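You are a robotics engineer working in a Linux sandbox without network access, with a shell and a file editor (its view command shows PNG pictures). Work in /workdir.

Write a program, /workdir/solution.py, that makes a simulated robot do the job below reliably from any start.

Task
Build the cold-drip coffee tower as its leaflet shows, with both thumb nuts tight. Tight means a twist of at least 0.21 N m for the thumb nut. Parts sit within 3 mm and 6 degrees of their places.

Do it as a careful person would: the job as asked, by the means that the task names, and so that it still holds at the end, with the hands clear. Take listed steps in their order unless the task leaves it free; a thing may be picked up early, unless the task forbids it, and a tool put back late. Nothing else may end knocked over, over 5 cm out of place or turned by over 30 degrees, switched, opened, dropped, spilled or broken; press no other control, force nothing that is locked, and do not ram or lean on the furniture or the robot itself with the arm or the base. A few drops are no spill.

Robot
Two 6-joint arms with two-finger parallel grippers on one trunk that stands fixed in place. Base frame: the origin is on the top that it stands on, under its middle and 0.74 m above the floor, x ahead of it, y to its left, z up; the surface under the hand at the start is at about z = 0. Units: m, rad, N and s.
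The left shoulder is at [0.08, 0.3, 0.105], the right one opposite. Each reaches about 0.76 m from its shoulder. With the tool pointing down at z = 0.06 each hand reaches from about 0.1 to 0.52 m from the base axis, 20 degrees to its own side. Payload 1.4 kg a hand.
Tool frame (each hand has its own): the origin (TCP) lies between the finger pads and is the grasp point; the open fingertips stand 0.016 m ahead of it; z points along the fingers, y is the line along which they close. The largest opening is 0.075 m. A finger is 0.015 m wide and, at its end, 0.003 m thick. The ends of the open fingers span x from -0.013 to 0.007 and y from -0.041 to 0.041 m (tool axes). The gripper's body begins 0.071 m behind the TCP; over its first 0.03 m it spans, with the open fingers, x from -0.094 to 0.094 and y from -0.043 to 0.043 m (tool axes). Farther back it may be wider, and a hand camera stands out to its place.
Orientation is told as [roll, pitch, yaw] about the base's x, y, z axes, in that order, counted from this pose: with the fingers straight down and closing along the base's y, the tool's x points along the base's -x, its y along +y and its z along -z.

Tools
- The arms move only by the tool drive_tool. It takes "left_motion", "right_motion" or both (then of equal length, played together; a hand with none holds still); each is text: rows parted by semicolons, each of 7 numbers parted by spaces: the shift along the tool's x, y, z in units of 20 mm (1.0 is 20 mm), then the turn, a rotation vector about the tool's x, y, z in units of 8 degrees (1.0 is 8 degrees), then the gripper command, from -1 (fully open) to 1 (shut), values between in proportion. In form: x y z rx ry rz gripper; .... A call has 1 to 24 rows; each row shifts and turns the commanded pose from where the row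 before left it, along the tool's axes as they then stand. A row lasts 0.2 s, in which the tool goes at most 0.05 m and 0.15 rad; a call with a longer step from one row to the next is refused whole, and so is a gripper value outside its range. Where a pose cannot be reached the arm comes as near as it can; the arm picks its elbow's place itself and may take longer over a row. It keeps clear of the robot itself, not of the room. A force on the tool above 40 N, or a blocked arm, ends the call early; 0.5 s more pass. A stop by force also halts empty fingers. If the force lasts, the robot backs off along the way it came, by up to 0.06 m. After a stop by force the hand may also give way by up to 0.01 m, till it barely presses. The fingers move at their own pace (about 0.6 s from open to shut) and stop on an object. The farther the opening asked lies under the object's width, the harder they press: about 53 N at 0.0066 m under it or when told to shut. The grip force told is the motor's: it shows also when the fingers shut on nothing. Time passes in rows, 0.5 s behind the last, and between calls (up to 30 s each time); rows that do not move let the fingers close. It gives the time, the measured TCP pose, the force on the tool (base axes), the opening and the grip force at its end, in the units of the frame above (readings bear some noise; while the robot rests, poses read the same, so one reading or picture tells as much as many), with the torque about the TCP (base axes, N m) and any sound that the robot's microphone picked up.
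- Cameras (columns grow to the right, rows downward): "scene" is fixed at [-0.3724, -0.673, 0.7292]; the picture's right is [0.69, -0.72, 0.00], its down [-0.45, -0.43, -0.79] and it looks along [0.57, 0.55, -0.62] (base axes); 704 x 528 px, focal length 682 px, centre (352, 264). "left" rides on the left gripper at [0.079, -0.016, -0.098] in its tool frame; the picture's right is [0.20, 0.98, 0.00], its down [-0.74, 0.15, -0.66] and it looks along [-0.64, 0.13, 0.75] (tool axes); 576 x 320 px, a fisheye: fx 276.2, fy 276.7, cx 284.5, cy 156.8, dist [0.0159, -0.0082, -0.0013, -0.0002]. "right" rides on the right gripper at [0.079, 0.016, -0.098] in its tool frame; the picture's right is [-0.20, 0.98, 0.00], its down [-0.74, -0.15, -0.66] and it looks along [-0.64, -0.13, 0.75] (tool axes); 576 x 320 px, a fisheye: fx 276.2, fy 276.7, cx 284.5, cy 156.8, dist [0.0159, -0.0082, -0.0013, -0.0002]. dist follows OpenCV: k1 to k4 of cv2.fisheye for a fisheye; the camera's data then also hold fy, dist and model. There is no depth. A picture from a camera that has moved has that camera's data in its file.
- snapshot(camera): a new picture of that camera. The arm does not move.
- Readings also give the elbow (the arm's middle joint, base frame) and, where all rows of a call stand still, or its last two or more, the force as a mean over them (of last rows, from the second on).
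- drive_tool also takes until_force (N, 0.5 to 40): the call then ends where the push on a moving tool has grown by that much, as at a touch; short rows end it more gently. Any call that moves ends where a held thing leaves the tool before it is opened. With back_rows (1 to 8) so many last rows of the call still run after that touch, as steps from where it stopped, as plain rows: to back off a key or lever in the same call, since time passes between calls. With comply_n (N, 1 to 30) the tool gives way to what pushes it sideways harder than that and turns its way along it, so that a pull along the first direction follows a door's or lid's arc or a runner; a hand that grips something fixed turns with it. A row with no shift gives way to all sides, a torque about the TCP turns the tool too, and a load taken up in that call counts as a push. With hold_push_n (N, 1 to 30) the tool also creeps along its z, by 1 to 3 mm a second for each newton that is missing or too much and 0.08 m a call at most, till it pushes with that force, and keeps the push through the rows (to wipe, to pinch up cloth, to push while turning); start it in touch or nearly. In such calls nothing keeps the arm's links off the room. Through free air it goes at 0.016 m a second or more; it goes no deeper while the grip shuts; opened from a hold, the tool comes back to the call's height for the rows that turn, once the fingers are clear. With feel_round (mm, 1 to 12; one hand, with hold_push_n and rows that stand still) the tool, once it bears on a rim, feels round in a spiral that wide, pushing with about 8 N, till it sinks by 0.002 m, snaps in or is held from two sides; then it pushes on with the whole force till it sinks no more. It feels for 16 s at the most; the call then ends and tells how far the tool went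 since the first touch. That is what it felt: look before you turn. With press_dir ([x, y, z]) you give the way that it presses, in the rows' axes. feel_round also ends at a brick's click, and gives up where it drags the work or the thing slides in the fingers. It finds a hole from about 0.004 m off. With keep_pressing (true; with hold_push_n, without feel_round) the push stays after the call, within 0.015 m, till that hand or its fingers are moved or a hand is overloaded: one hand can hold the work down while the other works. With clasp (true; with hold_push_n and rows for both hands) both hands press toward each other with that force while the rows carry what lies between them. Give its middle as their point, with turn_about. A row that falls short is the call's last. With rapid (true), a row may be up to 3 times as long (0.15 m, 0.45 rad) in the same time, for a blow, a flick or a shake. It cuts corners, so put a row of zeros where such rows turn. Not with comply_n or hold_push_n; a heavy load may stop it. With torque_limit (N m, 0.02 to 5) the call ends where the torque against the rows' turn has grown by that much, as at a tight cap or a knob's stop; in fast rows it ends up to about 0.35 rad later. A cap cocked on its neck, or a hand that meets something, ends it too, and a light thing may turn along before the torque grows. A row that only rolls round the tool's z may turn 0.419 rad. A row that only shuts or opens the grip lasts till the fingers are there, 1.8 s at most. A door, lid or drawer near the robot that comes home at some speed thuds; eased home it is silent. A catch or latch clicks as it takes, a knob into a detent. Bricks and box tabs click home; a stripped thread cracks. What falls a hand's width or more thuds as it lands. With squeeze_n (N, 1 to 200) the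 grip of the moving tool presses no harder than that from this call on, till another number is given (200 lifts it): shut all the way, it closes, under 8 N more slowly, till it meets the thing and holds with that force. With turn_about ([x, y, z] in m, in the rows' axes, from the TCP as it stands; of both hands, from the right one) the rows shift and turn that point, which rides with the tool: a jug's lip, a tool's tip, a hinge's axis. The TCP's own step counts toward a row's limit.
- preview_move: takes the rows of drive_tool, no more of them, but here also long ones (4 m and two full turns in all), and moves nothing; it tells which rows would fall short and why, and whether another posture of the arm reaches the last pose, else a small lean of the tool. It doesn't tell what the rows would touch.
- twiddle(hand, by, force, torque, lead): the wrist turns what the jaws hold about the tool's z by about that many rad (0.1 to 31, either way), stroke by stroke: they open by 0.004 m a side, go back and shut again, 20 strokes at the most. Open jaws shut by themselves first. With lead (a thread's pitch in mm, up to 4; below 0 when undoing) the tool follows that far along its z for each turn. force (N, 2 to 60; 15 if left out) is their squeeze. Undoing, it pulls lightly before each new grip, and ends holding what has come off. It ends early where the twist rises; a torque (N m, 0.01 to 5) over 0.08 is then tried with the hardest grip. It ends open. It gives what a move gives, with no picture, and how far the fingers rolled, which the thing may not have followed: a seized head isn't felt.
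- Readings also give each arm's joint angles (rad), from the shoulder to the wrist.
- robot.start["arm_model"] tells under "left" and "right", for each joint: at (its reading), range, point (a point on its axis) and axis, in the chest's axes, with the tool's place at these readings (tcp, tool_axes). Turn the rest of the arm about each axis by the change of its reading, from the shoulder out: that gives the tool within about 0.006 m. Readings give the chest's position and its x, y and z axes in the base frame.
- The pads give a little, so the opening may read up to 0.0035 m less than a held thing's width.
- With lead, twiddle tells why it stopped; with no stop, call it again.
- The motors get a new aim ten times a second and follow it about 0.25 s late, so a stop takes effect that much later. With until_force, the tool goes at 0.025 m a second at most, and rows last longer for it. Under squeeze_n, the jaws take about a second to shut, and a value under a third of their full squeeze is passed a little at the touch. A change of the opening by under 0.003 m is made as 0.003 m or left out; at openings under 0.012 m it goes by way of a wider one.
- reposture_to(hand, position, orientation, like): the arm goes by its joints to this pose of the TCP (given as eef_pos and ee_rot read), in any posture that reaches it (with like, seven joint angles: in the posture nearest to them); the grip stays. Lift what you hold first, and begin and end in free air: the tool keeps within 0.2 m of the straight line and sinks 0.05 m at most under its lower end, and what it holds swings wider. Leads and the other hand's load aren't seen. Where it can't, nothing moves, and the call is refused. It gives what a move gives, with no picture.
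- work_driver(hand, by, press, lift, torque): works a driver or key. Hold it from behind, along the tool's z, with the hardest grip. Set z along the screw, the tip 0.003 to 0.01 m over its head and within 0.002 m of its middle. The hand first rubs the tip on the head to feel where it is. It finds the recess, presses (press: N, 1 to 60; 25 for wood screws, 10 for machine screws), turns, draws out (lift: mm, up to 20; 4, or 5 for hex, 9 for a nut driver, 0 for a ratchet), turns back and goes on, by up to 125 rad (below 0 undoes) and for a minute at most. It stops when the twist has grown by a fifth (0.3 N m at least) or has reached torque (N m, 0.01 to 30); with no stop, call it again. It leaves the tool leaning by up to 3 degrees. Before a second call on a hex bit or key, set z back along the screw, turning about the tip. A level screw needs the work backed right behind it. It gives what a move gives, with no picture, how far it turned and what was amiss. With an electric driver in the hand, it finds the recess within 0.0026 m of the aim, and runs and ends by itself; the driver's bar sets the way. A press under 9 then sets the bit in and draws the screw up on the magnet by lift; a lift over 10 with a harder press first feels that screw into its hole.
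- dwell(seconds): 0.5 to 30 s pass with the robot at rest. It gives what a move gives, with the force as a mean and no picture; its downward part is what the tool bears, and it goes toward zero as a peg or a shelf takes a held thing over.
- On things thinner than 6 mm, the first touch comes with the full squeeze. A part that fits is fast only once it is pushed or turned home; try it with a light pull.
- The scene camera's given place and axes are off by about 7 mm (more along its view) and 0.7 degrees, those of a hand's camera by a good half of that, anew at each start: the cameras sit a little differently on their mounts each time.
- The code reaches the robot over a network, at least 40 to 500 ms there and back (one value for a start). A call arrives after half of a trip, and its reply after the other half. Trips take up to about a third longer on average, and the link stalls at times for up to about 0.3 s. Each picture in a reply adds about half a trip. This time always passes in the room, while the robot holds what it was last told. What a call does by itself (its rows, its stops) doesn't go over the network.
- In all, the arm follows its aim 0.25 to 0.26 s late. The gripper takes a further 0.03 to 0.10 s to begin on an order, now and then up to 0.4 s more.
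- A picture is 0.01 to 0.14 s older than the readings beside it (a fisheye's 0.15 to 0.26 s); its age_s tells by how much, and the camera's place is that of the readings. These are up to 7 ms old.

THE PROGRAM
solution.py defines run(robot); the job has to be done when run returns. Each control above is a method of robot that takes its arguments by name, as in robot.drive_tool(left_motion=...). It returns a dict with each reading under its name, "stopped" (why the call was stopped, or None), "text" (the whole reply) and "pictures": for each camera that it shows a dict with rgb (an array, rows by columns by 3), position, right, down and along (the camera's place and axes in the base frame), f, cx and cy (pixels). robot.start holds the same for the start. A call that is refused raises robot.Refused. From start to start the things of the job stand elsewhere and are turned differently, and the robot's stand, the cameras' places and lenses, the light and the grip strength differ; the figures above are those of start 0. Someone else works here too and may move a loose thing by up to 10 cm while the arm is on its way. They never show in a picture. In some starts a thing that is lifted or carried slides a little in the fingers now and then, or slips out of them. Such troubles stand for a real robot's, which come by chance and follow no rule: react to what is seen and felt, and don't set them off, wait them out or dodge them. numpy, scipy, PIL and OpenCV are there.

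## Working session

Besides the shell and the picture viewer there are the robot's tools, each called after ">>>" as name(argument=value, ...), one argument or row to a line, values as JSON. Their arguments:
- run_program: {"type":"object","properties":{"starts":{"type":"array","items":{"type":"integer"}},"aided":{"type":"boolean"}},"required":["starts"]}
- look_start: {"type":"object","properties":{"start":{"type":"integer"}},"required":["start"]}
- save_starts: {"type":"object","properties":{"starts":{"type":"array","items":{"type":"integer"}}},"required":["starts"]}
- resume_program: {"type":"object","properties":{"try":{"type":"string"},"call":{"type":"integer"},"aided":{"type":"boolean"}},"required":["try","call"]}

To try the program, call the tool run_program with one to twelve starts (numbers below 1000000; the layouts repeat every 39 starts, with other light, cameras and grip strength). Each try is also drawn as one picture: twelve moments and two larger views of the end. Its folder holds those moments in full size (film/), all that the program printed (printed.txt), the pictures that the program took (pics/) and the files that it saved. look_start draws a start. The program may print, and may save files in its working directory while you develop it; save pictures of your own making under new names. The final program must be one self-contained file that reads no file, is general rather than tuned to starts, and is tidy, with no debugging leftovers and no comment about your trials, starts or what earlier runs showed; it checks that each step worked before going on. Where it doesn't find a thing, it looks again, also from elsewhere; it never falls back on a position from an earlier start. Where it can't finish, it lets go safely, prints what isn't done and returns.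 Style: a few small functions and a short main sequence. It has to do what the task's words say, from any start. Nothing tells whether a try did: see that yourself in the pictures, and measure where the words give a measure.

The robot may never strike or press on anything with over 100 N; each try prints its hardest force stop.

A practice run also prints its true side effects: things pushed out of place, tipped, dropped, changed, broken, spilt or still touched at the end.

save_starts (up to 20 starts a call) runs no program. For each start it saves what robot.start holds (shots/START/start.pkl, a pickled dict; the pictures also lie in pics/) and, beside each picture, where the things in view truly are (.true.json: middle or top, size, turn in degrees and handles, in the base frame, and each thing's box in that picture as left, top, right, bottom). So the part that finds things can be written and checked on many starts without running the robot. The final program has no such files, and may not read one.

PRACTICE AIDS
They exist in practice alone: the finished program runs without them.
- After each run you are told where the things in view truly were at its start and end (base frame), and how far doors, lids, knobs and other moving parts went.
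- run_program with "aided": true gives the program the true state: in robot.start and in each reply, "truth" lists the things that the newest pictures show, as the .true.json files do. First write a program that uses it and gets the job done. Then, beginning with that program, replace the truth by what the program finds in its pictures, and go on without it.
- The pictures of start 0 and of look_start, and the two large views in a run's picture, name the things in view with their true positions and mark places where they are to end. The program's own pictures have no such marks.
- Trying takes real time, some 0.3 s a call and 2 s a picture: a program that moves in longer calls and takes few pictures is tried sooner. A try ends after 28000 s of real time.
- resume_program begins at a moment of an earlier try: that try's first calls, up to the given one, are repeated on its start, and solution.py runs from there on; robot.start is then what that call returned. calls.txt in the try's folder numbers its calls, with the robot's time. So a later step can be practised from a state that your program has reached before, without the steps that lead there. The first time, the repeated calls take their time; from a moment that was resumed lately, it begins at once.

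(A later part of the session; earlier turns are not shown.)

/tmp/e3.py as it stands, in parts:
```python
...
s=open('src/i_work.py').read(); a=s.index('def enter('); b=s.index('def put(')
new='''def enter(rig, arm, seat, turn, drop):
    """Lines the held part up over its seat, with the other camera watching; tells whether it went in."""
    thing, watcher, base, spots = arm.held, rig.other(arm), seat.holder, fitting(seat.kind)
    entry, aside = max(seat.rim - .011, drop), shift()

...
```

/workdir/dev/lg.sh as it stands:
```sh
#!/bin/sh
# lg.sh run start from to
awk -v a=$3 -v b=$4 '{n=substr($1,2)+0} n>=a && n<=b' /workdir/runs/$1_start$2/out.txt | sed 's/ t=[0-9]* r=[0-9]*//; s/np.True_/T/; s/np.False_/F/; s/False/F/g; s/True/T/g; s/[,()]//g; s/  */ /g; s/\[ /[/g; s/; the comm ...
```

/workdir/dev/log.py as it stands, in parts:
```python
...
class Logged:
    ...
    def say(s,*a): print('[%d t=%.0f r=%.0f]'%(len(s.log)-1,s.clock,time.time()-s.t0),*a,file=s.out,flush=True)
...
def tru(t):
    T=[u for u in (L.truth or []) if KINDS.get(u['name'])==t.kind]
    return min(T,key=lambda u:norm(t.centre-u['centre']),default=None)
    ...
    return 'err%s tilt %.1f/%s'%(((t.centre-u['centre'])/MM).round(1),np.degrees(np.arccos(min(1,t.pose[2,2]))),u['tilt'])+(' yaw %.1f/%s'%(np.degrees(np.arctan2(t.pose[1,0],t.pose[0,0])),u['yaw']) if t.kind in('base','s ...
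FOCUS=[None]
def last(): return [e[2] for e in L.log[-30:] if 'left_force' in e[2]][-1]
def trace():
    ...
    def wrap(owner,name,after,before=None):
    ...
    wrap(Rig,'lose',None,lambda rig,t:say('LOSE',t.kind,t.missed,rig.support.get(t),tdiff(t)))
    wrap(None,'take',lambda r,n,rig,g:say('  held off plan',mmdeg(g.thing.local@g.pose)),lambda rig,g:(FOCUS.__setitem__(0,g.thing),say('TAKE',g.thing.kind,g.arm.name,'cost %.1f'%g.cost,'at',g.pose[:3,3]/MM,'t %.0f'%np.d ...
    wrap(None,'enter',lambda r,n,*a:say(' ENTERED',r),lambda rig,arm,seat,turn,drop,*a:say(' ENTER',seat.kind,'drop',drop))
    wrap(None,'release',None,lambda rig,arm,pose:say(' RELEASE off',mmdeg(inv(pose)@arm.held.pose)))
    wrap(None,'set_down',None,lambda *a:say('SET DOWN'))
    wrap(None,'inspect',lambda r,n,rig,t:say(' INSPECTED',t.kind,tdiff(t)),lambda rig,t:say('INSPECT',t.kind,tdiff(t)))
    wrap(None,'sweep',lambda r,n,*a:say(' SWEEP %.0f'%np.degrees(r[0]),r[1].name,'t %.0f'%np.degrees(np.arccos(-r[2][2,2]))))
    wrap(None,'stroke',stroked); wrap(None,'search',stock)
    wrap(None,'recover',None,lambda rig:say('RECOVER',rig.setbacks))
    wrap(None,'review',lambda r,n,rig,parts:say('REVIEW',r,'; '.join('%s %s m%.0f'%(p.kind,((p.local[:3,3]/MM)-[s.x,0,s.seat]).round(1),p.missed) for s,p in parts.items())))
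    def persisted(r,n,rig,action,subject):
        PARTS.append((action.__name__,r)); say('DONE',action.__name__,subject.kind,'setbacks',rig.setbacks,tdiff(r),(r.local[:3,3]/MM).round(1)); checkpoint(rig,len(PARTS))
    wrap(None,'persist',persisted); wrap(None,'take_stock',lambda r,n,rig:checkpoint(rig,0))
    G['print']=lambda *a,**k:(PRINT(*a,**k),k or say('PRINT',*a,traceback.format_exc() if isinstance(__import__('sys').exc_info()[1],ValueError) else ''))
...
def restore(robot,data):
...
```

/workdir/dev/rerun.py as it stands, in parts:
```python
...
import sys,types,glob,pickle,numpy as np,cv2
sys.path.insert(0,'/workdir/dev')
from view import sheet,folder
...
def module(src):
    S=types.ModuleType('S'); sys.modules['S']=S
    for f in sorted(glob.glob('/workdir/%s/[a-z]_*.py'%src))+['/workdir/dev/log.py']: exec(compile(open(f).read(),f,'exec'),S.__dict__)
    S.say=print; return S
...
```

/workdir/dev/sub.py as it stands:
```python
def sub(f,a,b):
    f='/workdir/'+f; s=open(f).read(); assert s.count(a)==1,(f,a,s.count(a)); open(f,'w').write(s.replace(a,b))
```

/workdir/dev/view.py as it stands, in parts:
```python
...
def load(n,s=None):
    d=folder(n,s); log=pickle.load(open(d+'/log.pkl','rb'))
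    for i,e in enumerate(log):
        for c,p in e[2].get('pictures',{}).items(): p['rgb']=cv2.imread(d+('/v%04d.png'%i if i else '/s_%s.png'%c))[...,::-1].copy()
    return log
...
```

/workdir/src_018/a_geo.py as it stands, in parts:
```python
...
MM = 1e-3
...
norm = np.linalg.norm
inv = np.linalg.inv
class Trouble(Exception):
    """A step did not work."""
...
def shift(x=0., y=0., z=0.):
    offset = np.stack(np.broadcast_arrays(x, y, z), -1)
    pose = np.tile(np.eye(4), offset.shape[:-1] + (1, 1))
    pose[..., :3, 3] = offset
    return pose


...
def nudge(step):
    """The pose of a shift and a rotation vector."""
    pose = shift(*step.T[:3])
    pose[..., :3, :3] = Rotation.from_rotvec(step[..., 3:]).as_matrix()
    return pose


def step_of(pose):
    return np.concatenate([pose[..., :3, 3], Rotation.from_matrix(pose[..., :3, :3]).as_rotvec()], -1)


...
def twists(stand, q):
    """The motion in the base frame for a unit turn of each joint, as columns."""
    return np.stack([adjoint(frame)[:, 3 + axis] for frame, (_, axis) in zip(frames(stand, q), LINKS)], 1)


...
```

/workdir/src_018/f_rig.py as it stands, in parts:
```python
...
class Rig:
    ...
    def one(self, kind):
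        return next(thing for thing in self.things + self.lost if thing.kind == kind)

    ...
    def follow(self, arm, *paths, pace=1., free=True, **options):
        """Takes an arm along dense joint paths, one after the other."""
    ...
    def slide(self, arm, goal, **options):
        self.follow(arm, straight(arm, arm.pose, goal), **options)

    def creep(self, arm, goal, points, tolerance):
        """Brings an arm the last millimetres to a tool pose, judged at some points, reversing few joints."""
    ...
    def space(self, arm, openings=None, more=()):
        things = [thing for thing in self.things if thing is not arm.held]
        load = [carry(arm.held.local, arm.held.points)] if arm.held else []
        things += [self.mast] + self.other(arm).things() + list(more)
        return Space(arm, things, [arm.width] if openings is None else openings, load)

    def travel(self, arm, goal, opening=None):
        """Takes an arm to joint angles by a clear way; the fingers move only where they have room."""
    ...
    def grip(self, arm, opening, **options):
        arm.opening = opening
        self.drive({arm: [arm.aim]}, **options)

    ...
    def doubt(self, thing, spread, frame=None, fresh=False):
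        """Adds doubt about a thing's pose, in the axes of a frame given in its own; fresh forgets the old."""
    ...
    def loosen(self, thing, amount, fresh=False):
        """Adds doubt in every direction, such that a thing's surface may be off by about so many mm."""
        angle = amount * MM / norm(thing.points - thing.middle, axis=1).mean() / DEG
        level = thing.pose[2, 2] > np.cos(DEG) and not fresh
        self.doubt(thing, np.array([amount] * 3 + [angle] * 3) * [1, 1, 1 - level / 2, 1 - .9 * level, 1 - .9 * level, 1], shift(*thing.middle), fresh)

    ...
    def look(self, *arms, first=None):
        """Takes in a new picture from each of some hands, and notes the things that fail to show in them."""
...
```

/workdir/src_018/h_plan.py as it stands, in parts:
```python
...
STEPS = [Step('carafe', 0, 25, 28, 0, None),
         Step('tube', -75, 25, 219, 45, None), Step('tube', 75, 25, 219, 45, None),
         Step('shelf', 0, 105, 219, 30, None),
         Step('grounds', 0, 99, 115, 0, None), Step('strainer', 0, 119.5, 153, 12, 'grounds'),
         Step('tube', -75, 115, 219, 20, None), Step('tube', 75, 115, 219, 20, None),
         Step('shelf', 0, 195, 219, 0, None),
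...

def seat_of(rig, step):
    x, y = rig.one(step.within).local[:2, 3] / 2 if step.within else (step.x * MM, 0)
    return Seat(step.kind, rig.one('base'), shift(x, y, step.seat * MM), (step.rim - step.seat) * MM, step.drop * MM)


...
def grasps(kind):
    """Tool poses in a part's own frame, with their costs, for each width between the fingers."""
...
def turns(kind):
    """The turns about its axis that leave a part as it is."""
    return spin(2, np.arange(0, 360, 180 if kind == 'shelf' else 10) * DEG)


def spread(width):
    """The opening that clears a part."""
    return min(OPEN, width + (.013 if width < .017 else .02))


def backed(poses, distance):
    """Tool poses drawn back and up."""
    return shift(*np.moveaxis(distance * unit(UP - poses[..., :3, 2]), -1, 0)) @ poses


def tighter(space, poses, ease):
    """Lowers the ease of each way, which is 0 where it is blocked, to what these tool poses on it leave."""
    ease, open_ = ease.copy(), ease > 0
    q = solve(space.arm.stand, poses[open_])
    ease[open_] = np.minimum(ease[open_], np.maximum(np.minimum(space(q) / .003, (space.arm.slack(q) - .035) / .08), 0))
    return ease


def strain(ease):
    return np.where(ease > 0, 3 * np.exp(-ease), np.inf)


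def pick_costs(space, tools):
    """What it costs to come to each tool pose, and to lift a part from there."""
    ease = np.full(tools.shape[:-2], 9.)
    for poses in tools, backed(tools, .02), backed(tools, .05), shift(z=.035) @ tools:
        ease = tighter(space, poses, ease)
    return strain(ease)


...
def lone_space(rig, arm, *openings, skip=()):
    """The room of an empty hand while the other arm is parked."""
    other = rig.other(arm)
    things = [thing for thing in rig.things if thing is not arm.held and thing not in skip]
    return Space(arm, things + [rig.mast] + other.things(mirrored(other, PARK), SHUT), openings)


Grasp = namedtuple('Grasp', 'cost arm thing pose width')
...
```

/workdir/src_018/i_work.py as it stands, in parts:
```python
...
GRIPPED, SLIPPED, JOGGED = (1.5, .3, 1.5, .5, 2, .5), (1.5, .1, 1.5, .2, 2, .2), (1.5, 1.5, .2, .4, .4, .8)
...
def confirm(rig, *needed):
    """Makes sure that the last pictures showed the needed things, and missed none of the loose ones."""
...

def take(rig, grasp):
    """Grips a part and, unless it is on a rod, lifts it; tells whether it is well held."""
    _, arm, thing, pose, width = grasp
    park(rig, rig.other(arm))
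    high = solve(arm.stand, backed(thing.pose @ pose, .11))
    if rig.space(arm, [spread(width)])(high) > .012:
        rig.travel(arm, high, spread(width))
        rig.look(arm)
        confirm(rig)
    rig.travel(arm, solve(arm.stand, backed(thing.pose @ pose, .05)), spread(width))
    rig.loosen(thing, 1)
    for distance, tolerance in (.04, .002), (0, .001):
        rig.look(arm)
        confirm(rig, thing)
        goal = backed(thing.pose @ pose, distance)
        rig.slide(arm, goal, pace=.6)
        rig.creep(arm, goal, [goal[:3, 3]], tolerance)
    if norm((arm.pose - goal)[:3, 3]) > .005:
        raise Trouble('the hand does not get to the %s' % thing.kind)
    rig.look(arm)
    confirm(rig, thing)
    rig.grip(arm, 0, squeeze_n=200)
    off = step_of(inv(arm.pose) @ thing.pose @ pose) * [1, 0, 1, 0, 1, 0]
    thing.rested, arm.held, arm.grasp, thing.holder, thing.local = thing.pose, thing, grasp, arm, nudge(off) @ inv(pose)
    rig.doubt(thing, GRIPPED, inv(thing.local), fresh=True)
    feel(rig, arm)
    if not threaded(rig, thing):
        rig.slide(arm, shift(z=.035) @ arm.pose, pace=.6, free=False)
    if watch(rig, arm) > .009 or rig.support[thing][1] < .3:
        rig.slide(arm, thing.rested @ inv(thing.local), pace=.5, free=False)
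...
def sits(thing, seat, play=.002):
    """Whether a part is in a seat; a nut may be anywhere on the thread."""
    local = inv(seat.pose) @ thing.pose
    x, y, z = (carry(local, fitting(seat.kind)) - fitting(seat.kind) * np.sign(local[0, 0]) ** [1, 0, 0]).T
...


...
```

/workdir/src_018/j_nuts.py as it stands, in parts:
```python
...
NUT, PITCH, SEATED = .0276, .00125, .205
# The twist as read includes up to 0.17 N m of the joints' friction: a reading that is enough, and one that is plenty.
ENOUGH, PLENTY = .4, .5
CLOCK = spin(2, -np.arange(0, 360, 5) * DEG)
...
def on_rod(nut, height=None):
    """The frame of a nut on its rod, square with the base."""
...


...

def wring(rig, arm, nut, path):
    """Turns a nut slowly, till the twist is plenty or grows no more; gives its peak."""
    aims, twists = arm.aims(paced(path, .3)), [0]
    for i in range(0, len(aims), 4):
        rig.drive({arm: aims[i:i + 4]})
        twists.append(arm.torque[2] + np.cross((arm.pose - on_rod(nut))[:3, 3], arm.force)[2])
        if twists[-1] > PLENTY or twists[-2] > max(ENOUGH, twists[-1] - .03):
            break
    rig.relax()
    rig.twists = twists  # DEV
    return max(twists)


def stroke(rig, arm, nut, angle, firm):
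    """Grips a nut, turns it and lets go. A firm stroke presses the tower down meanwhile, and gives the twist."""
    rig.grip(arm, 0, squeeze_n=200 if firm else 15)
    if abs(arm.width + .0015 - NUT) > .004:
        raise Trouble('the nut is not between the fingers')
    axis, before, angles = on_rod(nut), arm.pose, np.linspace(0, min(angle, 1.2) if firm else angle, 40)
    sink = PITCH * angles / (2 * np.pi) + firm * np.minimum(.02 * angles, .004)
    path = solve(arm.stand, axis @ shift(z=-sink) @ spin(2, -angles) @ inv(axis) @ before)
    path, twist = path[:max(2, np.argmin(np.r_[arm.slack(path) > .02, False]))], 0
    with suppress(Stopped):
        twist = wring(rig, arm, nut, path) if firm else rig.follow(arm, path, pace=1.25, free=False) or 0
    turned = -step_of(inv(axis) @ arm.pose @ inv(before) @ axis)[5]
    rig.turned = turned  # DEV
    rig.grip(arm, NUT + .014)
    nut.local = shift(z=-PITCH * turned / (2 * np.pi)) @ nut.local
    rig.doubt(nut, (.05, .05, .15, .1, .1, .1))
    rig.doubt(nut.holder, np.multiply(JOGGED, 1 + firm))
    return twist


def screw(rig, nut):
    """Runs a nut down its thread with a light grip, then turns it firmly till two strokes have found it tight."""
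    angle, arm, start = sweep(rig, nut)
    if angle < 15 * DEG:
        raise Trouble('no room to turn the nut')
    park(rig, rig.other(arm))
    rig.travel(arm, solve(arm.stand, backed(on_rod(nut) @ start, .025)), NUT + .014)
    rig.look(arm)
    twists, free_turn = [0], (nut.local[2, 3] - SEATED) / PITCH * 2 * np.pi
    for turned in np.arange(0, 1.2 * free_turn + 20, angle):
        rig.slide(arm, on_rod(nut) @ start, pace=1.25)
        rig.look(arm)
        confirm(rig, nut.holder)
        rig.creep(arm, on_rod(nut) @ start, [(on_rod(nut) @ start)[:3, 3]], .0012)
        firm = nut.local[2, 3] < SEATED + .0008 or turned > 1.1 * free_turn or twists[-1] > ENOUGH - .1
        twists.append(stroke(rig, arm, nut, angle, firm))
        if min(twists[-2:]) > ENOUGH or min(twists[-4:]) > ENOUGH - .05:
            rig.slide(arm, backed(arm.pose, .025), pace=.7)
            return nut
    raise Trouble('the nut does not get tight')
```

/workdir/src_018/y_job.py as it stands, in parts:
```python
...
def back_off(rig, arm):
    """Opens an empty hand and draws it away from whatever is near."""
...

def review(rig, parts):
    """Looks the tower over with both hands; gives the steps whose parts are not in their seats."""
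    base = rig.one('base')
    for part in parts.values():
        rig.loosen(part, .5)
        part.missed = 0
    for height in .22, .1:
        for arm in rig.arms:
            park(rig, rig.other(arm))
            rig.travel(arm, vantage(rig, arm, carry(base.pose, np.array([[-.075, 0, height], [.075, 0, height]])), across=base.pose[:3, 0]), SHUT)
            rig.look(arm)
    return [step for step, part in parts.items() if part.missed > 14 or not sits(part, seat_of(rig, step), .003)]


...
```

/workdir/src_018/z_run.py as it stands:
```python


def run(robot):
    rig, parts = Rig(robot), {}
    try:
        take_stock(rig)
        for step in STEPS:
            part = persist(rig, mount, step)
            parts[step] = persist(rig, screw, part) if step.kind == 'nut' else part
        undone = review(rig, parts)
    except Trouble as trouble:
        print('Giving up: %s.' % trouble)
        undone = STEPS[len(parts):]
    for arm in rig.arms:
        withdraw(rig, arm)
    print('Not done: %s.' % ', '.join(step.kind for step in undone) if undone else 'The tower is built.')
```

```bash
cd /workdir; export OMP_NUM_THREADS=1 OPENBLAS_NUM_THREADS=1; cat > /tmp/e1.py <<'EOF'
import sys; sys.path.insert(0,'/workdir/dev')
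from sub import sub
# nuts
sub('src/j_nuts.py','''# The twist as read includes up to 0.17 N m of the joints' friction: a reading that is enough, and one that is plenty.
ENOUGH, PLENTY = .4, .5''','''# The twist as read includes up to 0.17 N m of the joints' friction: readings for a nut that is seated, tight, and more than tight.
SNUG, ENOUGH, PLENTY = .25, .4, .5''')
sub('src/j_nuts.py','''def wring(rig, arm, nut, path):''','''def twist_on(arm, nut):
    return arm.torque[2] + np.cross((arm.pose - on_rod(nut))[:3, 3], arm.force)[2]


def twirl(rig, arm, nut, path):
    """Turns a nut quickly; gives its twist up to SNUG, which it has also if it has worked out of the fingers."""
    rig.follow(arm, path, pace=1.25, free=False)
    return min(twist_on(arm, nut), SNUG) if arm.width > .02 else SNUG


def wring(rig, arm, nut, path):''')
sub('src/j_nuts.py','''twists.append(arm.torque[2] + np.cross((arm.pose - on_rod(nut))[:3, 3], arm.force)[2])''','''twists.append(twist_on(arm, nut))''')
sub('src/j_nuts.py','''"""Grips a nut, turns it and lets go. A firm stroke presses the tower down meanwhile, and gives the twist."""''','''"""Grips a nut, turns it and lets go; gives the twist. A firm stroke presses the tower down meanwhile."""''')
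sub('src/j_nuts.py','''False]))], 0
    with suppress(Stopped):
        twist = wring(rig, arm, nut, path) if firm else rig.follow(arm, path, pace=1.25, free=False) or 0''','''False]))], SNUG
    with suppress(Stopped):
        twist = (wring if firm else twirl)(rig, arm, nut, path)''')
sub('src/j_nuts.py','''1 + firm))
    return twist''','''1 + firm))
    rig.look(arm)
    return twist''')
sub('src/j_nuts.py','''SEATED + .0008 or turned > 1.1 * free_turn or twists[-1] > ENOUGH - .1''','''SEATED + .0013 or turned > 1.1 * free_turn or twists[-1] >= SNUG''')
# reach
sub('src/i_work.py','''def take(rig, grasp):
    """Grips a part and, unless it is on a rod, lifts it; tells whether it is well held."""
    _, arm, thing, pose, width = grasp''','''def reach(rig, grasp):
    """Brings the open fingers round a part, looking again on the way; gives its pose in them once they are shut."""
    _, arm, thing, pose, width = grasp''')
sub('src/i_work.py','''    confirm(rig, thing)
    rig.grip(arm, 0, squeeze_n=200)
    off = step_of(inv(arm.pose) @ thing.pose @ pose) * [1, 0, 1, 0, 1, 0]
    thing.rested, arm.held, arm.grasp, thing.holder, thing.local = thing.pose, thing, grasp, arm, nudge(off) @ inv(pose)''','''    confirm(rig, thing)
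    return nudge(step_of(inv(arm.pose) @ thing.pose @ pose) * [1, 0, 1, 0, 1, 0]) @ inv(pose)


def take(rig, grasp):
    """Grips a part and, unless it is on a rod, lifts it and makes sure that it is well held."""
    arm, thing, gripped = grasp.arm, grasp.thing, reach(rig, grasp)
    rig.grip(arm, 0, squeeze_n=200)
    thing.rested, arm.held, arm.grasp, thing.holder, thing.local = thing.pose, thing, grasp, arm, gripped''')
EOF
python /tmp/e1.py; cat > /tmp/t1.py <<'EOF'
import sys; sys.path.insert(0,'/workdir/dev')
from rerun import *
S=module('src')
for d in sorted(glob.glob('/workdir/runs/018_start*')+glob.glob('/workdir/runs/017_start[2346]')):
    rig,parts=S.restore(None,pickle.load(open(d+'/ck_15.pkl','rb'))); out=''
    for kind in 'grounds','flask':
        v=rig.one(kind); o=[]
        for arm in rig.arms:
            for width,poses,costs in S.grasps(kind):
                turned=S.turns(kind)[:,None]@poses; space=S.lone_space(rig,arm,width,S.spread(width),skip=[v]); ease=np.full(turned.shape[:-2],9.); T=v.pose@turned
                for P in T,S.backed(T,.02),S.backed(T,.05): ease=S.tighter(space,P,ease)
                tot=costs+S.strain(ease); i=np.unravel_index(tot.argmin(),tot.shape)
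                tot2=costs+S.pick_costs(space,T)
                o.append('%s %.1f z%.0f t%.0f n%d (pick %.1f)'%(arm.name[0],tot[i],1e3*turned[i][2,3],np.degrees(np.arccos(-turned[i][2,2])),np.isfinite(tot).sum(),tot2.min()))
        out+=' | '+'; '.join(o)
    print(d[-7:],out,flush=True)
EOF
python /tmp/t1.py
```

```text
_start2  | l 3.5 z35 t90 n10 (pick inf); r inf z37 t100 n0 (pick inf) | l 3.9 z33 t90 n13 (pick inf); r inf z49 t100 n0 (pick inf)
_start3  | l inf z37 t100 n0 (pick inf); r 3.5 z35 t90 n6 (pick inf) | l 4.0 z33 t85 n7 (pick inf); r 4.0 z33 t85 n5 (pick inf)
_start4  | l 3.4 z35 t90 n11 (pick inf); r 3.5 z35 t90 n12 (pick inf) | l 4.2 z33 t90 n5 (pick inf); r 3.8 z33 t85 n16 (pick inf)
_start6  | l inf z37 t100 n0 (pick inf); r 3.4 z35 t90 n19 (pick inf) | l 3.8 z33 t85 n3 (pick inf); r 3.8 z33 t85 n19 (pick inf)
start40  | l inf z37 t100 n0 (pick inf); r 3.5 z35 t90 n23 (pick inf) | l inf z49 t100 n0 (pick inf); r 3.9 z33 t90 n18 (pick inf)
start48  | l inf z37 t100 n0 (pick inf); r 3.5 z35 t90 n8 (pick inf) | l 4.0 z33 t90 n7 (pick inf); r 4.0 z33 t90 n5 (pick inf)
start55  | l inf z37 t100 n0 (pick inf); r inf z37 t100 n0 (pick inf) | l 4.0 z33 t85 n4 (pick inf); r 3.9 z33 t90 n11 (pick inf)
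start56  | l inf z37 t100 n0 (pick inf); r 7.2 z45 t70 n1 (pick inf) | l 3.9 z33 t90 n11 (pick inf); r inf z49 t100 n0 (pick inf)
start59  | l inf z37 t100 n0 (pick inf); r 4.0 z35 t90 n11 (pick inf) | l 3.9 z33 t85 n5 (pick inf); r 3.9 z33 t85 n11 (pick inf)
start61  | l inf z37 t100 n0 (pick inf); r inf z37 t100 n0 (pick inf) | l inf z49 t100 n0 (pick inf); r inf z49 t100 n0 (pick inf)
start62  | l 4.3 z35 t95 n4 (pick inf); r inf z37 t100 n0 (pick inf) | l 3.9 z33 t90 n10 (pick inf); r 4.0 z33 t85 n3 (pick inf)
start63  | l 4.5 z35 t90 n17 (pick inf); r 4.2 z35 t90 n3 (pick inf) | l 3.9 z33 t85 n13 (pick inf); r 3.9 z33 t85 n9 (pick inf)
start73  | l inf z37 t100 n0 (pick inf); r 3.7 z35 t90 n8 (pick inf) | l 3.8 z33 t85 n10 (pick inf); r 3.9 z33 t85 n9 (pick inf)
start75  | l inf z37 t100 n0 (pick inf); r 3.8 z35 t95 n27 (pick inf) | l inf z49 t100 n0 (pick inf); r 3.8 z33 t85 n17 (pick inf)
start76  | l 4.3 z35 t85 n5 (pick inf); r inf z37 t100 n0 (pick inf) | l 4.3 z33 t85 n4 (pick inf); r 3.9 z33 t85 n8 (pick inf)
```

```bash
cd /workdir; export OMP_NUM_THREADS=1 OPENBLAS_NUM_THREADS=1; cat > /tmp/t1.py <<'EOF'
import sys; sys.path.insert(0,'/workdir/dev')
from rerun import *
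S=module('src')
for d in sorted(glob.glob('/workdir/runs/018_start*')):
    rig,parts=S.restore(None,pickle.load(open(d+'/ck_15.pkl','rb'))); out=''
    for kind in 'grounds','flask':
        v=rig.one(kind); o=[]
        for arm in rig.arms:
            for width,poses,costs in S.grasps(kind):
                turned=S.turns(kind)[:,None]@poses; space=S.lone_space(rig,arm,width+.012,skip=[v]); ease=np.full(turned.shape[:-2],9.); T=v.pose@turned
                for P in T,S.backed(T,.02),S.backed(T,.05): ease=S.tighter(space,P,ease)
                tot=costs+S.strain(ease); i=np.unravel_index(tot.argmin(),tot.shape)
                if tot[i]<np.inf:o.append('%s %.1f z%.0f t%.0f n%d'%(arm.name[0],tot[i],1e3*turned[i][2,3],np.degrees(np.arccos(-turned[i][2,2])),np.isfinite(tot).sum()))
        out+=' | '+'; '.join(o)
    print(d[-7:],rig.one('base').pose[:2,3].round(2),round(np.degrees(np.arctan2(*rig.one('base').pose[1::-1,0]))),out,flush=True)
EOF
python /tmp/t1.py
```

```text
start40 [0.24 0.2 ] -14  | r 1.9 z35 t90 n26 | l 1.8 z47 t45 n75; r 2.3 z47 t50 n234
start48 [0.3  0.19] -90  | r 2.4 z35 t95 n12 | l 2.1 z47 t45 n225; r 2.1 z47 t55 n185
start55 [0.2  0.11] 33  | r 2.2 z35 t85 n16 | l 1.7 z47 t45 n167; r 1.8 z47 t35 n290
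start56 [ 0.2  -0.05] 34  | l 4.0 z35 t85 n1; r 6.4 z45 t65 n4 | l 1.6 z47 t35 n292; r 1.8 z47 t45 n221
start59 [0.28 0.12] -80  | l 5.6 z45 t65 n5; r 2.1 z35 t90 n17 | l 1.7 z47 t35 n232; r 1.8 z47 t45 n250
start61 [0.17 0.07] 75  | l 7.5 z45 t70 n2 | l 1.7 z47 t35 n165; r 1.8 z47 t45 n232
start62 [ 0.25 -0.14] 86  | l 2.2 z35 t90 n12; r 5.7 z45 t65 n5 | l 1.8 z47 t45 n247; r 1.9 z47 t45 n201
start63 [ 0.45 -0.18] -14  | l 2.1 z35 t90 n25; r 2.4 z35 t90 n12 | l 2.2 z47 t65 n132; r 1.7 z47 t45 n264
start73 [0.3  0.14] -89  | l 6.6 z45 t65 n1; r 2.3 z35 t95 n15 | l 1.6 z48 t30 n257; r 2.1 z47 t45 n236
start75 [0.21 0.19] 3  | r 2.0 z35 t90 n30 | l 2.2 z47 t45 n54; r 1.9 z47 t50 n242
start76 [ 0.19 -0.1 ] -47  | l 3.3 z35 t95 n8 | l 1.7 z47 t35 n272; r 1.7 z47 t40 n202
```

```bash
cd /workdir; export OMP_NUM_THREADS=1 OPENBLAS_NUM_THREADS=1; cat > /tmp/e2.py <<'EOF'
import sys; sys.path.insert(0,'/workdir/dev')
from sub import sub
sub('src/i_work.py','''def reach(rig, grasp):
    """Brings the open fingers round a part, looking again on the way; gives its pose in them once they are shut."""
    _, arm, thing, pose, width = grasp''','''def reach(rig, grasp, opening):
    """Brings the open fingers round a part, looking again on the way; gives its pose in them once they are shut."""
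    _, arm, thing, pose, _ = grasp''')
sub('src/i_work.py','''    if rig.space(arm, [spread(width)])(high) > .012:
        rig.travel(arm, high, spread(width))''','''    if rig.space(arm, [opening])(high) > .012:
        rig.travel(arm, high, opening)''')
sub('src/i_work.py','''backed(thing.pose @ pose, .05)), spread(width))''','''backed(thing.pose @ pose, .05)), opening)''')
sub('src/i_work.py','''reach(rig, grasp)
    rig.grip''','''reach(rig, grasp, spread(grasp.width))
    rig.grip''')
sub('src/h_plan.py','''def pick_costs(space, tools):''','''def pick_costs(space, tools, lift=.035):''')
sub('src/h_plan.py','''shift(z=.035) @ tools:''','''shift(z=lift) @ tools:''')
sub('src/h_plan.py','''def seat_of(rig, step):
    x, y = rig.one(step.within).local[:2, 3] / 2 if step.within else (step.x * MM, 0)''','''def off_axis(rig, thing):
    """The x and y of a thing on the base."""
    return (inv(rig.one('base').pose) @ thing.pose)[:2, 3]


def seat_of(rig, step):
    x, y = off_axis(rig, rig.one(step.within)) / 2 if step.within else (step.x * MM, 0)''')
sub('src/y_job.py','''def review(rig, parts):
    """Looks the tower over with both hands; gives the steps whose parts are not in their seats."""''','''def review(rig, parts):
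    """Looks the tower over with both hands."""''')
sub('src/y_job.py','''            rig.look(arm)
    return [step for step, part in parts.items() if part.missed > 14 or not sits(part, seat_of(rig, step), .003)]
''','''            rig.look(arm)


def centre(rig, vessel, insert):
    """Shifts a vessel in its seat, so that it and the part that rests in it share their play about the tower's axis."""
    options = []
    for arm in rig.arms:
        for width, poses, costs in grasps(vessel.kind):
            turned = turns(vessel.kind)[:, None] @ poses
            total = costs + pick_costs(lone_space(rig, arm, width + .012, skip=[vessel]), vessel.pose @ turned, 0)
            options.append(Grasp(total.min(), arm, vessel, turned.reshape(-1, 4, 4)[total.argmin()], width))
    cost, arm, _, _, width = grasp = min(options, key=lambda grasp: grasp.cost)
    if cost == np.inf:
        raise Trouble('no way to take the %s' % vessel.kind)
    gripped, base = reach(rig, grasp, width + .012), rig.one('base').pose
    goal = base @ shift(*-(off_axis(rig, vessel) + off_axis(rig, insert)) / 2, .0015) @ inv(base) @ vessel.pose @ inv(gripped)
    rig.grip(arm, 0, squeeze_n=15)
    rig.creep(arm, goal, [goal[:3, 3]], .0005)
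    rig.grip(arm, width + .012)
    rig.slide(arm, backed(arm.pose, .045), pace=.7)
    rig.doubt(rig.one('base'), JOGGED)
    for part in vessel, insert:
        rig.loosen(part, 1.5)
    rig.look(arm)


def finish(rig, parts):
    """Centres the parts that have crept aside while the tower shook; gives the steps whose parts are not in place."""
    review(rig, parts)
    for step in [step for step in STEPS if step.within] * 3:
        if .0022 < norm(off_axis(rig, parts[step])) < .006:
            try:
                centre(rig, rig.one(step.within), parts[step])
            except Trouble as trouble:
                print('Setback at the %s: %s.' % (step.within, trouble))
                for arm in rig.arms:
                    back_off(rig, arm)
            review(rig, parts)
    return [step for step, part in parts.items() if part.missed > 14 or not sits(part, seat_of(rig, step._replace(within=None)), .0024)]
''')
sub('src/z_run.py','undone = review(rig, parts)','undone = finish(rig, parts)')
sub('dev/log.py',"""    wrap(None,'recover',""","""    if 'centre' in G: wrap(None,'centre',lambda r,n,rig,v,i:say(' CENTRED',*['%s %s %s'%(t.kind,(off_axis(rig,t)/MM).round(1),toff(rig,t)) for t in (v,i)]),lambda rig,v,i:(FOCUS.__setitem__(0,v),say('CENTRE',*['%s %s %s'%(t.kind,(off_axis(rig,t)/MM).round(1),toff(rig,t)) for t in (v,i)])))
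    wrap(None,'recover',""")
sub('dev/log.py',"FOCUS=[None]","""def toff(rig,t):
    u,b=tru(t),tru(rig.one('base'))
    return 'true%s'%((rig.one('base').pose[:3,:2].T@(np.array(u['centre'])-b['centre']))/MM).round(1) if u and b else ''
FOCUS=[None]""")
EOF
python /tmp/e2.py; grep -n "back_off" src/*.py; dev/lg.sh 018 56 70 100; dev/lg.sh 018 61 50 100 170
```

```text
src/y_job.py:42:def back_off(rig, arm):
src/y_job.py:57:            back_off(rig, arm)
src/y_job.py:124:                    back_off(rig, arm)
src/y_job.py:135:        back_off(rig, arm)
[70] creep 4 miss [[-1.1 1.3 -1.3]]
[72] look lr carafe 177/0.61 err[-4.1 -5.1 1.1] tilt 0.4/0 | at [-0.6 2.1 30. ] lean [0.3 -0.3] | base 510/0.66 err[-4.7 -4.4 1.6] tilt 0.1/0 yaw 34.1/35.0
[75] creep 3 miss [[-0.2 0.3 -0.2]]
[77] look lr carafe 221/0.68 err[-3.9 -5.1 1.1] tilt 0.7/1 | at [-0.4 0.3 31. ] lean [0.6 0.2] | base 514/0.67 err[-4.7 -4.3 1.6] tilt 0.1/0 yaw 34.1/35.0
[77] creep 0 miss [[-0.5 -0.0 -0.0]]
[78] slide miss [-0.3 -1.8 1.2] F [-1.4 3.0 1.8]
[80] look lr carafe 186/0.66 err[-4.6 -4.9 1.4] tilt 0.3/0 | at [-0.8 -1.4 25.2] lean [0.3 0. ] | base 566/0.70 err[-5.1 -4.2 1.6] tilt 0.3/0 yaw 33.9/35.0
[80] ENTERED T
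[80] RELEASE off [1.4 0.9 0.2 -0.1 -0.2 0.5]
[81] grip l 75.0 -> 74.5 0.1
[82] slide miss [0.8 0.7 2.3] F [-1.8 2.2 -2.8]
[84] look lr carafe 232/0.69 err[-4.6 -4.6 1.4] tilt 0.3/0 | at [-0.9 -0.9 25.4] lean [0.2 -0.1] | base 494/0.66 err[-4.5 -4.3 1.5] tilt 0.0/0 yaw 34.0/35.0
[84] DONE mount carafe setbacks 0 err[-4.6 -4.6 1.4] tilt 0.3/0 [-0.9 -0.9 25.4]
[84] CHECKPOINT 1 cpu 109 MB 336
[84] TAKE tube left cost 2.6 at [5.7714 1.0177 66.6294] t 65
[85] PRINT Setback at the tube: no clear way for the left arm. 
[85] RECOVER 1
[86] TAKE tube left cost 3.1 at [5.7714 1.0177 66.6294] t 65
[88] grip l 38.0 -> 37.4 0.0
[89] look l tube 0/0.00 err[-6.3 -6.2 1.2] tilt 0.2/0
[91] look l tube 57/0.70 err[-6.3 -6.1 1.2] tilt 0.2/0
[92] slide miss [0.8 -0.7 1.5] F [0.5 1.1 1.9]
[92] creep 0 miss [[0.8 -0.7 1.5]]
[93] look l tube 62/0.77 err[-6.2 -6.2 1.1] tilt 0.1/0
[94] slide miss [-0.2 -0. 1.1] F [1.5 0.9 2.5]
[94] creep 0 miss [[-0.2 -0.0 1.1]]
[95] look l tube 108/0.80 err[-6.2 -6.3 1.1] tilt 0.1/0
[96] grip l 0.0 -> 16.6 56.0
[97] slide miss [0.5 -0.3 8.5] F [-1.7 1.8 -3.1]
[98] look l tube 63/0.73 err[-5.8 -6.2 1.4] tilt 1.3/1
[98] held off plan [1.5 -0.0 0.2 0.1 -0.3 -0.2]
[98] ENTER tube drop 0.0
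[52] look l carafe 132/0.76 err[15.2 -4.9 0.9] tilt 19.3/19
[54] look l carafe 200/0.73 err[14.9 -4.1 0.4] tilt 19.0/19
[55] slide miss [-0.2 -0.3 -3.2] F [1.6 -0.4 1.1]
[55] creep 0 miss [[-0.2 -0.3 -3.2]]
[56] look l carafe 214/0.75 err[14.9 -4.1 0.2] tilt 19.0/19
[57] slide miss [0.5 -0.7 1.4] F [-0.3 -0.5 2.5]
[58] creep 1 miss [[-0.1 0.3 -0.4]]
[59] look l carafe 254/0.74 err[14.8 -4. 0.2] tilt 19.2/19
[60] grip l 0.0 -> 55.4 57.7
[61] slide miss [-2.6 -1.3 -6.5] F [-0.5 -0.5 -3.5]
[62] look l carafe 222/0.74 err[14. -4. -0.7] tilt 20.1/20
[62] held off plan [0.3 0.3 -1.8 0.2 0.3 -0.1]
[62] SET DOWN
[64] look l carafe 230/0.76 err[14.7 -6.5 0.9] tilt 1.6/1
[65] slide miss [-3.2 -1.9 1.3] F [-0.5 -0.2 4.4]
[65] RELEASE off [-3.8 2.0 0.3 0.7 0.9 0.0]
[66] grip l 75.0 -> 74.9 0.1
[67] slide miss [-0.2 1.1 -2.2] F [0.7 0.2 -3.0]
[69] look lr carafe 189/0.78 err[15.4 -5.3 0.9] tilt 0.4/0
[69] PRINT Setback at the carafe: the carafe did not go in. 
[69] RECOVER 1
[70] TAKE carafe left cost 2.3 at [-0.3368 -0.9254 36.1736] t 10
[72] look l carafe 128/0.67 err[14.6 -6. 0.8] tilt 0.3/0
[73] slide miss [1. 0.5 -2.4] F [5.8 5.2 0.8]
[73] creep 0 miss [[1.0 0.5 -2.4]]
[74] look l carafe 141/0.72 err[14.5 -6.2 0.8] tilt 0.2/0
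[75] slide miss [1.5 -0.5 1.2] F [-0.7 0.5 2.6]
[79] creep 4 miss [[-0.1 0.2 -0.3]]
[80] look l carafe 163/0.76 err[14.5 -6.3 0.8] tilt 0.2/0
[81] grip l 0.0 -> 57.2 57.5
[82] slide miss [-0.3 -0.8 -4. ] F [0.0 0.7 -3.3]
[83] look l carafe 150/0.76 err[15.1 -6.9 1. ] tilt 0.5/1
[83] held off plan [0.4 0.1 -0.3 -0.2 0.2 -0.0]
[83] ENTER carafe drop 0.0
[90] look lr carafe 230/0.75 err[7.3 -2.2 1.4] tilt 7.3/7 | at [4.9 3.9 43.5] lean [-0.5 -0.4] | base 662/0.79 err[8.2 -2.1 2.5] tilt 7.6/8 yaw 74.6/76.0
[91] slide miss [-0.7 1.8 -1.4] F [-1.6 0.2 1.2]
[95] creep 4 miss [[0.4 -0.4 0.3]]
[97] look lr carafe 210/0.76 err[7.6 -2.3 1.4] tilt 7.5/8 | at [0.4 -0.4 31. ] lean [0.5 0. ] | base 603/0.78 err[8.2 -2.2 2.4] tilt 7.6/8 yaw 74.6/76.0
```

```bash
cd /workdir; dev/lg.sh 018 55 365 850 150 | grep -v 'creep\|slide miss\|grip [lr]' | cut -c1-140 | awk '/look/{n++; if(n%3) next} {print}'
```

```text
[365] held off plan [1.4 0.1 0.7 -0.4 0.3 -1.8]
[365] SET DOWN
[369] RELEASE off [2.0 1.7 -0.8 0.2 -0.0 -0.1]
[373] look lr shelf 134/0.81 err[-11.1 -13.5 -0.7] tilt 0.2/0 yaw -21.4/162.0
[373] RECOVER 5
[373] LOSE shelf 0 np.int64134 np.float640.808287351404659 err[-11.1 -13.5 -0.7] tilt 0.2/0 yaw -21.4/162.0
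[373] PRINT Setback at the shelf: no way to take the shelf. 
[373] RECOVER 6
[423] STOCK lost [] board 0.65? ; leaflet 0.53 ; base 0.63 err[4.7 -2. -0.8] tilt 0.1/0 yaw 32.3/35.0; shelf 0.60 err[15.3 -3.3 -0.8] tilt 0
[423] TAKE shelf right cost 5.5 at [13.4266 -26.1989 19.6179] t 35
[430] look r shelf 230/0.77 err[-12.5 -11.4 0.4] tilt 0.0/0 yaw -20.8/162.0
[436] held off plan [-1.3 -0.2 -2.6 0.2 -0.5 0.4]
[436] ENTER shelf drop 0.0
[442] look rl shelf 379/0.57 err[4.7 -4.5 1.9] tilt 0.4/1 yaw 32.6/-145.0 | at [-2.9 -0.5 241.2] lean [-0.5 -0.1] yaw 0.4 | base 153/0.60 er
[458] look rl shelf 349/0.72 err[5.8 -3. 1.1] tilt 0.5/1 yaw 32.3/-145.0 | at [-0.3 -0. 206.3] lean [0. -0.4] yaw -0.4 | base 153/0.67 err[6
[458] ENTERED T
[461] RELEASE off [0.4 -0.6 7.1 3.1 -3.0 0.6]
[465] DONE mount shelf setbacks 6 err[4.9 -3.1 0.1] tilt 0.2/0 yaw 33.0/-145.0 [-0.5 -0.1 106.3]
[465] CHECKPOINT 4 cpu 200 MB 371
[465] TAKE grounds left cost 1.7 at [-0.6428 0. 43.234 ] t 50
[472] look l grounds 35/0.81 err[26.6 -10.2 -1.6] tilt 0.4/0
[481] look l grounds 131/0.77 err[27.5 -9.5 -1.8] tilt 0.3/0
[484] held off plan [-0.1 0.2 0.3 -0.2 0.1 0.2]
[484] ENTER grounds drop 0.0
[493] look lr grounds 197/0.73 err[4.9 -2.9 0.6] tilt 0.6/1 | at [0.7 1. 118.7] lean [-0. -0.5] | base 340/0.58 err[4.8 -2.8 -0.7] tilt 0.2/
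[500] ENTERED T
[503] look lr grounds 183/0.69 err[5.6 -3. 0.4] tilt 0.5/1 | at [1.3 0.4 100.5] lean [-0.2 0.4] | base 354/0.53 err[4.9 -3.1 -0.6] tilt 0.3/
[507] RELEASE off [1.5 -1.4 1.4 0.2 -1.0 0.3]
[511] DONE mount grounds setbacks 0 err[6. -2.3 -0.7] tilt 0.9/0 [-0.4 -1.2 99.4]
[511] CHECKPOINT 5 cpu 206 MB 371
[511] TAKE strainer left cost 2.2 at [2.4171 4.1865 47.1605] t 35
[518] look l strainer 75/0.57 err[14.7 -13.1 -0.3] tilt 0.1/0
[527] look l strainer 126/0.70 err[15.7 -14.1 -1. ] tilt 1.2/1
[527] held off plan [-1.9 0.1 0.2 -0.0 0.8 -0.0]
[527] ENTER strainer drop 0.012
[545] look lr strainer 192/0.63 err[4.9 -2.5 0.9] tilt 0.7/1 | at [0.4 -0.6 156.2] lean [0.5 0.6] | base 270/0.67 err[4.5 -2.4 -0.5] tilt 0.
[548] ENTERED T
[554] RELEASE off [-0.2 -0.4 11.3 -0.1 0.0 -0.0]
[558] look lr strainer 75/0.72 err[4.9 -1.6 -0.4] tilt 1.6/0 | at [0.9 -1.3 120. ] lean [-1.2 0.8] | base 255/0.69 err[4.1 -2.1 -0.6] tilt 0
[558] DONE mount strainer setbacks 0 err[4.9 -1.6 -0.4] tilt 1.6/0 [0.9 -1.3 120. ]
[558] CHECKPOINT 6 cpu 213 MB 371
[558] TAKE tube right cost 2.2 at [-3.7917 3.1816 68.5355] t 45
[568] look r tube 69/0.85 err[-2.1 -7. -0.2] tilt 0.1/0
[576] held off plan [-1.7 0.1 -2.5 -0.0 0.5 -0.0]
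[576] ENTER tube drop 0.0
[582] look rl tube 70/0.45 err[2.2 0.8 -0.4] tilt 1.3/1 | at [-77.1 -0.2 231.7] lean [1. 0.7] | base 164/0.54 err[4.1 -2.7 -0.5] tilt 0.2/0 
[596] look rl tube 79/0.50 err[2.5 0.9 0.2] tilt 0.3/1 | at [-74.6 0.2 204.4] lean [0.3 0.1] | base 161/0.66 err[4.5 -3.3 -0.6] tilt 0.1/0 y
[596] ENTERED T
[599] RELEASE off [0.6 0.3 1.3 0.6 -0.1 -0.1]
[603] DONE mount tube setbacks 0 err[3.3 -0.4 -1.5] tilt 2.3/0 [-76.4 0.2 115. ]
[603] CHECKPOINT 7 cpu 220 MB 371
[603] TAKE tube right cost 10.2 at [4.1042 11.2763 64. ] t 90
[608] look r tube 55/0.79 err[-7.8 -8.5 0.6] tilt 89.9/90
[616] look r tube 139/0.72 err[-8.1 -8.7 0.4] tilt 89.5/90
[619] held off plan [-0.3 0.2 -2.0 -0.1 -0.2 0.1]
[619] ENTER tube drop 0.0
[629] look rl tube 156/0.70 err[6.6 -4.8 1.2] tilt 0.5/1 | at [75.9 -0.1 223.2] lean [-0.1 -0.3] | base 32/0.69 err[4.8 -3.1 -0.7] tilt 0.2/
[638] ENTERED T
[641] look rl tube 101/0.73 err[5.2 -5.1 1.5] tilt 0.3/1 | at [75.8 0.6 117.3] lean [0.2 0.3] | base 34/0.45 err[3.2 -4. -0.8] tilt 0.4/0 ya
[641] RELEASE off [-0.7 -0.7 2.3 0.3 -0.1 0.0]
[645] DONE mount tube setbacks 0 err[4.8 -5.6 0.9] tilt 1.5/0 [76. 1.5 116.8]
[645] CHECKPOINT 8 cpu 224 MB 371
[645] TAKE shelf left cost 2.1 at [58. -0. 22.] t 0
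[653] look l shelf 252/0.71 err[14.9 -4. -0.7] tilt 0.2/0 yaw 83.4/86.0
[662] look l shelf 91/0.57 err[14.9 -5.3 -0.7] tilt 1.0/0 yaw 83.7/87.0
[662] held off plan [-0.0 0.1 -1.7 -0.0 -0.2 -0.4]
[662] SET DOWN
[663] # drive_tool ['stopped in row 6 left hand: the held thing left the tool']
[665] PRINT Setback at the shelf: stopped in row 6 left hand: the held thing left the tool. 
[665] RECOVER 1
[665] LOSE shelf 0 np.int6491 np.float640.5746318690656921 err[47.3 -70. 133.3] tilt 26.6/0 yaw 71.5/79.0
[712] STOCK lost [] board 0.62? ; leaflet 0.53 ; base 0.67 err[4.4 -4.3 -1. ] tilt 0.3/0 yaw 32.7/35.0; flask 0.62 err[2.2 -12.9 -0.2] tilt 
[712] TAKE shelf left cost 2.5 at [44.1322 0. 21.8748] t 5
[719] look l shelf 134/0.82 err[16.2 -6.9 -2. ] tilt 0.0/0 yaw 75.9/79.0
[726] # drive_tool ['stopped in row 5 left hand: the held thing left the tool']
[728] PRINT Setback at the shelf: stopped in row 5 left hand: the held thing left the tool. 
[728] RECOVER 2
[728] LOSE shelf 0 np.int64198 np.float640.7858772099826286 err[11. -12.3 33.2] tilt 0.3/0 yaw 76.4/79.0
[778] STOCK lost [] board 0.67? ; leaflet 0.52 ; base 0.61 err[4.4 -4.1 -1. ] tilt 0.2/0 yaw 32.8/35.0; flask 0.66 err[1.9 -12.3 -0.2] tilt 
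[778] TAKE shelf left cost 6.5 at [-0.0708 29.1552 20.6405] t 25
[783] look l shelf 154/0.82 err[16. -8.2 -1.2] tilt 0.1/0 yaw 76.1/79.0
[791] held off plan [-0.7 0.4 -1.2 -0.6 0.2 -0.7]
[791] SET DOWN
[794] look l shelf 197/0.76 err[-9.4 -11.2 -0.4] tilt 3.6/3 yaw -15.2/-13.0
[795] RELEASE off [-0.3 1.9 -0.9 0.2 0.4 -0.2]
[796] PRINT Setback at the shelf: a pose is out of reach. 
[796] RECOVER 3
[796] TAKE shelf right cost 3.8 at [-53.1939 0. 19.0177] t 40
[804] LOSE shelf 21.302813241017283 np.int64199 np.float640.10752001169516565 err[-11.1 -25. -0.2] tilt 0.8/0 yaw -19.8/-16.0
[804] PRINT Setback at the shelf: the shelf is not where it was. 
[804] RECOVER 4
```

```bash
cd /workdir; dev/lg.sh 018 75 640 690 150 | grep -v 'creep\|slide miss\|grip [lr]' | cut -c1-140; dev/lg.sh 018 75 965 1000 150 | grep -v 'creep\|slide miss\|grip [lr]' | cut -c1-140
```

```text
[643] STROKE 9 firm z 205.89 w 0.0264 52.7 F [4.8 5.6 3.0] M 0.2 before: nut [0.148 0.192 0.223] -180.0 base [0.223 0.193 0.12] 1.0 0 TW [45
[644] DONE screw nut setbacks 0 err[-9.6 -1.2 -0.8] tilt 3.6/0 [-76.3 2.3 205.9]
[644] CHECKPOINT 11 cpu 197 MB 342
[644] TAKE nut right cost 4.8 at [-7.8025 -2.8399 18.6618] t 50
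[648] look r nut 57/0.65 err[-8.8 -3.8 -0.5] tilt 0.6/0
[651] look r nut 53/0.61 err[-8.8 -3.9 -0.4] tilt 0.6/0
[654] look r nut 60/0.52 err[-8.7 -4.2 -0.2] tilt 0.6/0
[657] look r nut 42/0.34 err[-10.2 -0.8 -0.7] tilt 9.5/0
[657] held off plan [-0.5 1.7 2.4 4.8 -8.5 -3.9]
[657] SET DOWN
[660] look r nut 66/0.51 err[-6.5 -10.1 -1.7] tilt 14.2/18
[661] RELEASE off [-0.6 0.2 -1.1 -0.3 0.3 -0.4]
[665] look lr nut 107/0.61 err[-8.3 -7.7 -1.6] tilt 1.0/0
[665] PRINT Setback at the nut: the nut did not go in. 
[665] RECOVER 1
[665] TAKE nut right cost 3.6 at [3.5541 -0. 22.4004] t 15
[668] look r nut 80/0.66 err[-8.7 -5.3 0. ] tilt 1.2/0
[670] look r nut 101/0.65 err[-8.8 -4.7 0. ] tilt 1.1/0
[672] look r nut 106/0.67 err[-8.7 -4.7 -0. ] tilt 1.3/0
[674] look r nut 127/0.69 err[-8.6 -4.2 -0.4] tilt 0.6/0
[677] look r nut 74/0.69 err[-8. -4.1 0.1] tilt 0.8/0
[677] held off plan [-0.1 0.1 1.1 -0.1 -0.6 0.0]
[677] SET DOWN
[679] look r nut 75/0.78 err[-6.7 -3.7 -1.3] tilt 0.2/1
[680] RELEASE off [3.6 -0.4 0.2 -0.0 -0.9 -0.1]
[684] look lr nut 100/0.73 err[-6.8 -2.1 -2.1] tilt 1.9/0
[684] RECOVER 2
[684] TAKE nut left cost 4.0 at [-0.7517 0. 23.0217] t 10
[690] look l nut 108/0.65 err[-6.7 -2.7 -3.1] tilt 7.4/0
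[967] look rl flask 141/0.75 err[-7.1 -3.6 0.3] tilt 0.5/1 | at [-1.3 -0.9 185.9] lean [-0. 0.4] | base 0/0.00 err[-7.4 -3.1 -0.4] tilt 0.2/
[967] ENTERED T
[967] RELEASE off [0.4 1.6 1.4 0.3 0.3 0.4]
[971] look lr flask 105/0.70 err[-7.8 -2.9 0.4] tilt 0.4/0 | at [-1.1 0.6 185.1] lean [0. -0.5] | base 0/0.00 err[-7.5 -3.3 -0.5] tilt 0.1/0
[971] DONE mount flask setbacks 0 err[-7.8 -2.9 0.4] tilt 0.4/0 [-1.1 0.6 185.1]
[971] CHECKPOINT 14 cpu 253 MB 342
[971] TAKE lid right cost 4.8 at [6.8814 -3.973 31.343 ] t 55
[974] look r lid 102/0.59 err[-8.4 -3.8 0.3] tilt 0.3/0
[977] look r lid 136/0.57 err[-8.5 -3.6 0.3] tilt 0.2/0
[980] look r lid 145/0.38 err[-8.6 -3.7 0.4] tilt 0.2/0
[983] look r lid 125/0.54 err[-9.1 -3. 1.2] tilt 1.4/1
[983] held off plan [-0.8 -0.0 -1.6 0.1 -1.4 -0.1]
[983] SET DOWN
[985] look r lid 100/0.54 err[-8.9 -2.3 0.3] tilt 1.0/2
[986] RELEASE off [2.0 2.9 0.6 0.6 -0.7 0.3]
[990] look lr lid 123/0.58 err[-8.5 -3.3 -0.1] tilt 0.1/0
[990] PRINT Setback at the lid: the lid did not go in. 
[990] RECOVER 1
[990] TAKE lid right cost 4.8 at [5.1076 -6.0869 31.343 ] t 55
[992] look r lid 0/0.00 err[-8.4 -3.3 -0.1] tilt 0.1/0
[994] look r lid 95/0.66 err[-7.3 -3.6 0.1] tilt 0.1/0
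[996] look r lid 129/0.60 err[-7.5 -3.6 -0. ] tilt 0.1/0
[999] look r lid 157/0.45 err[-7.6 -3.9 0.3] tilt 0.2/0
```

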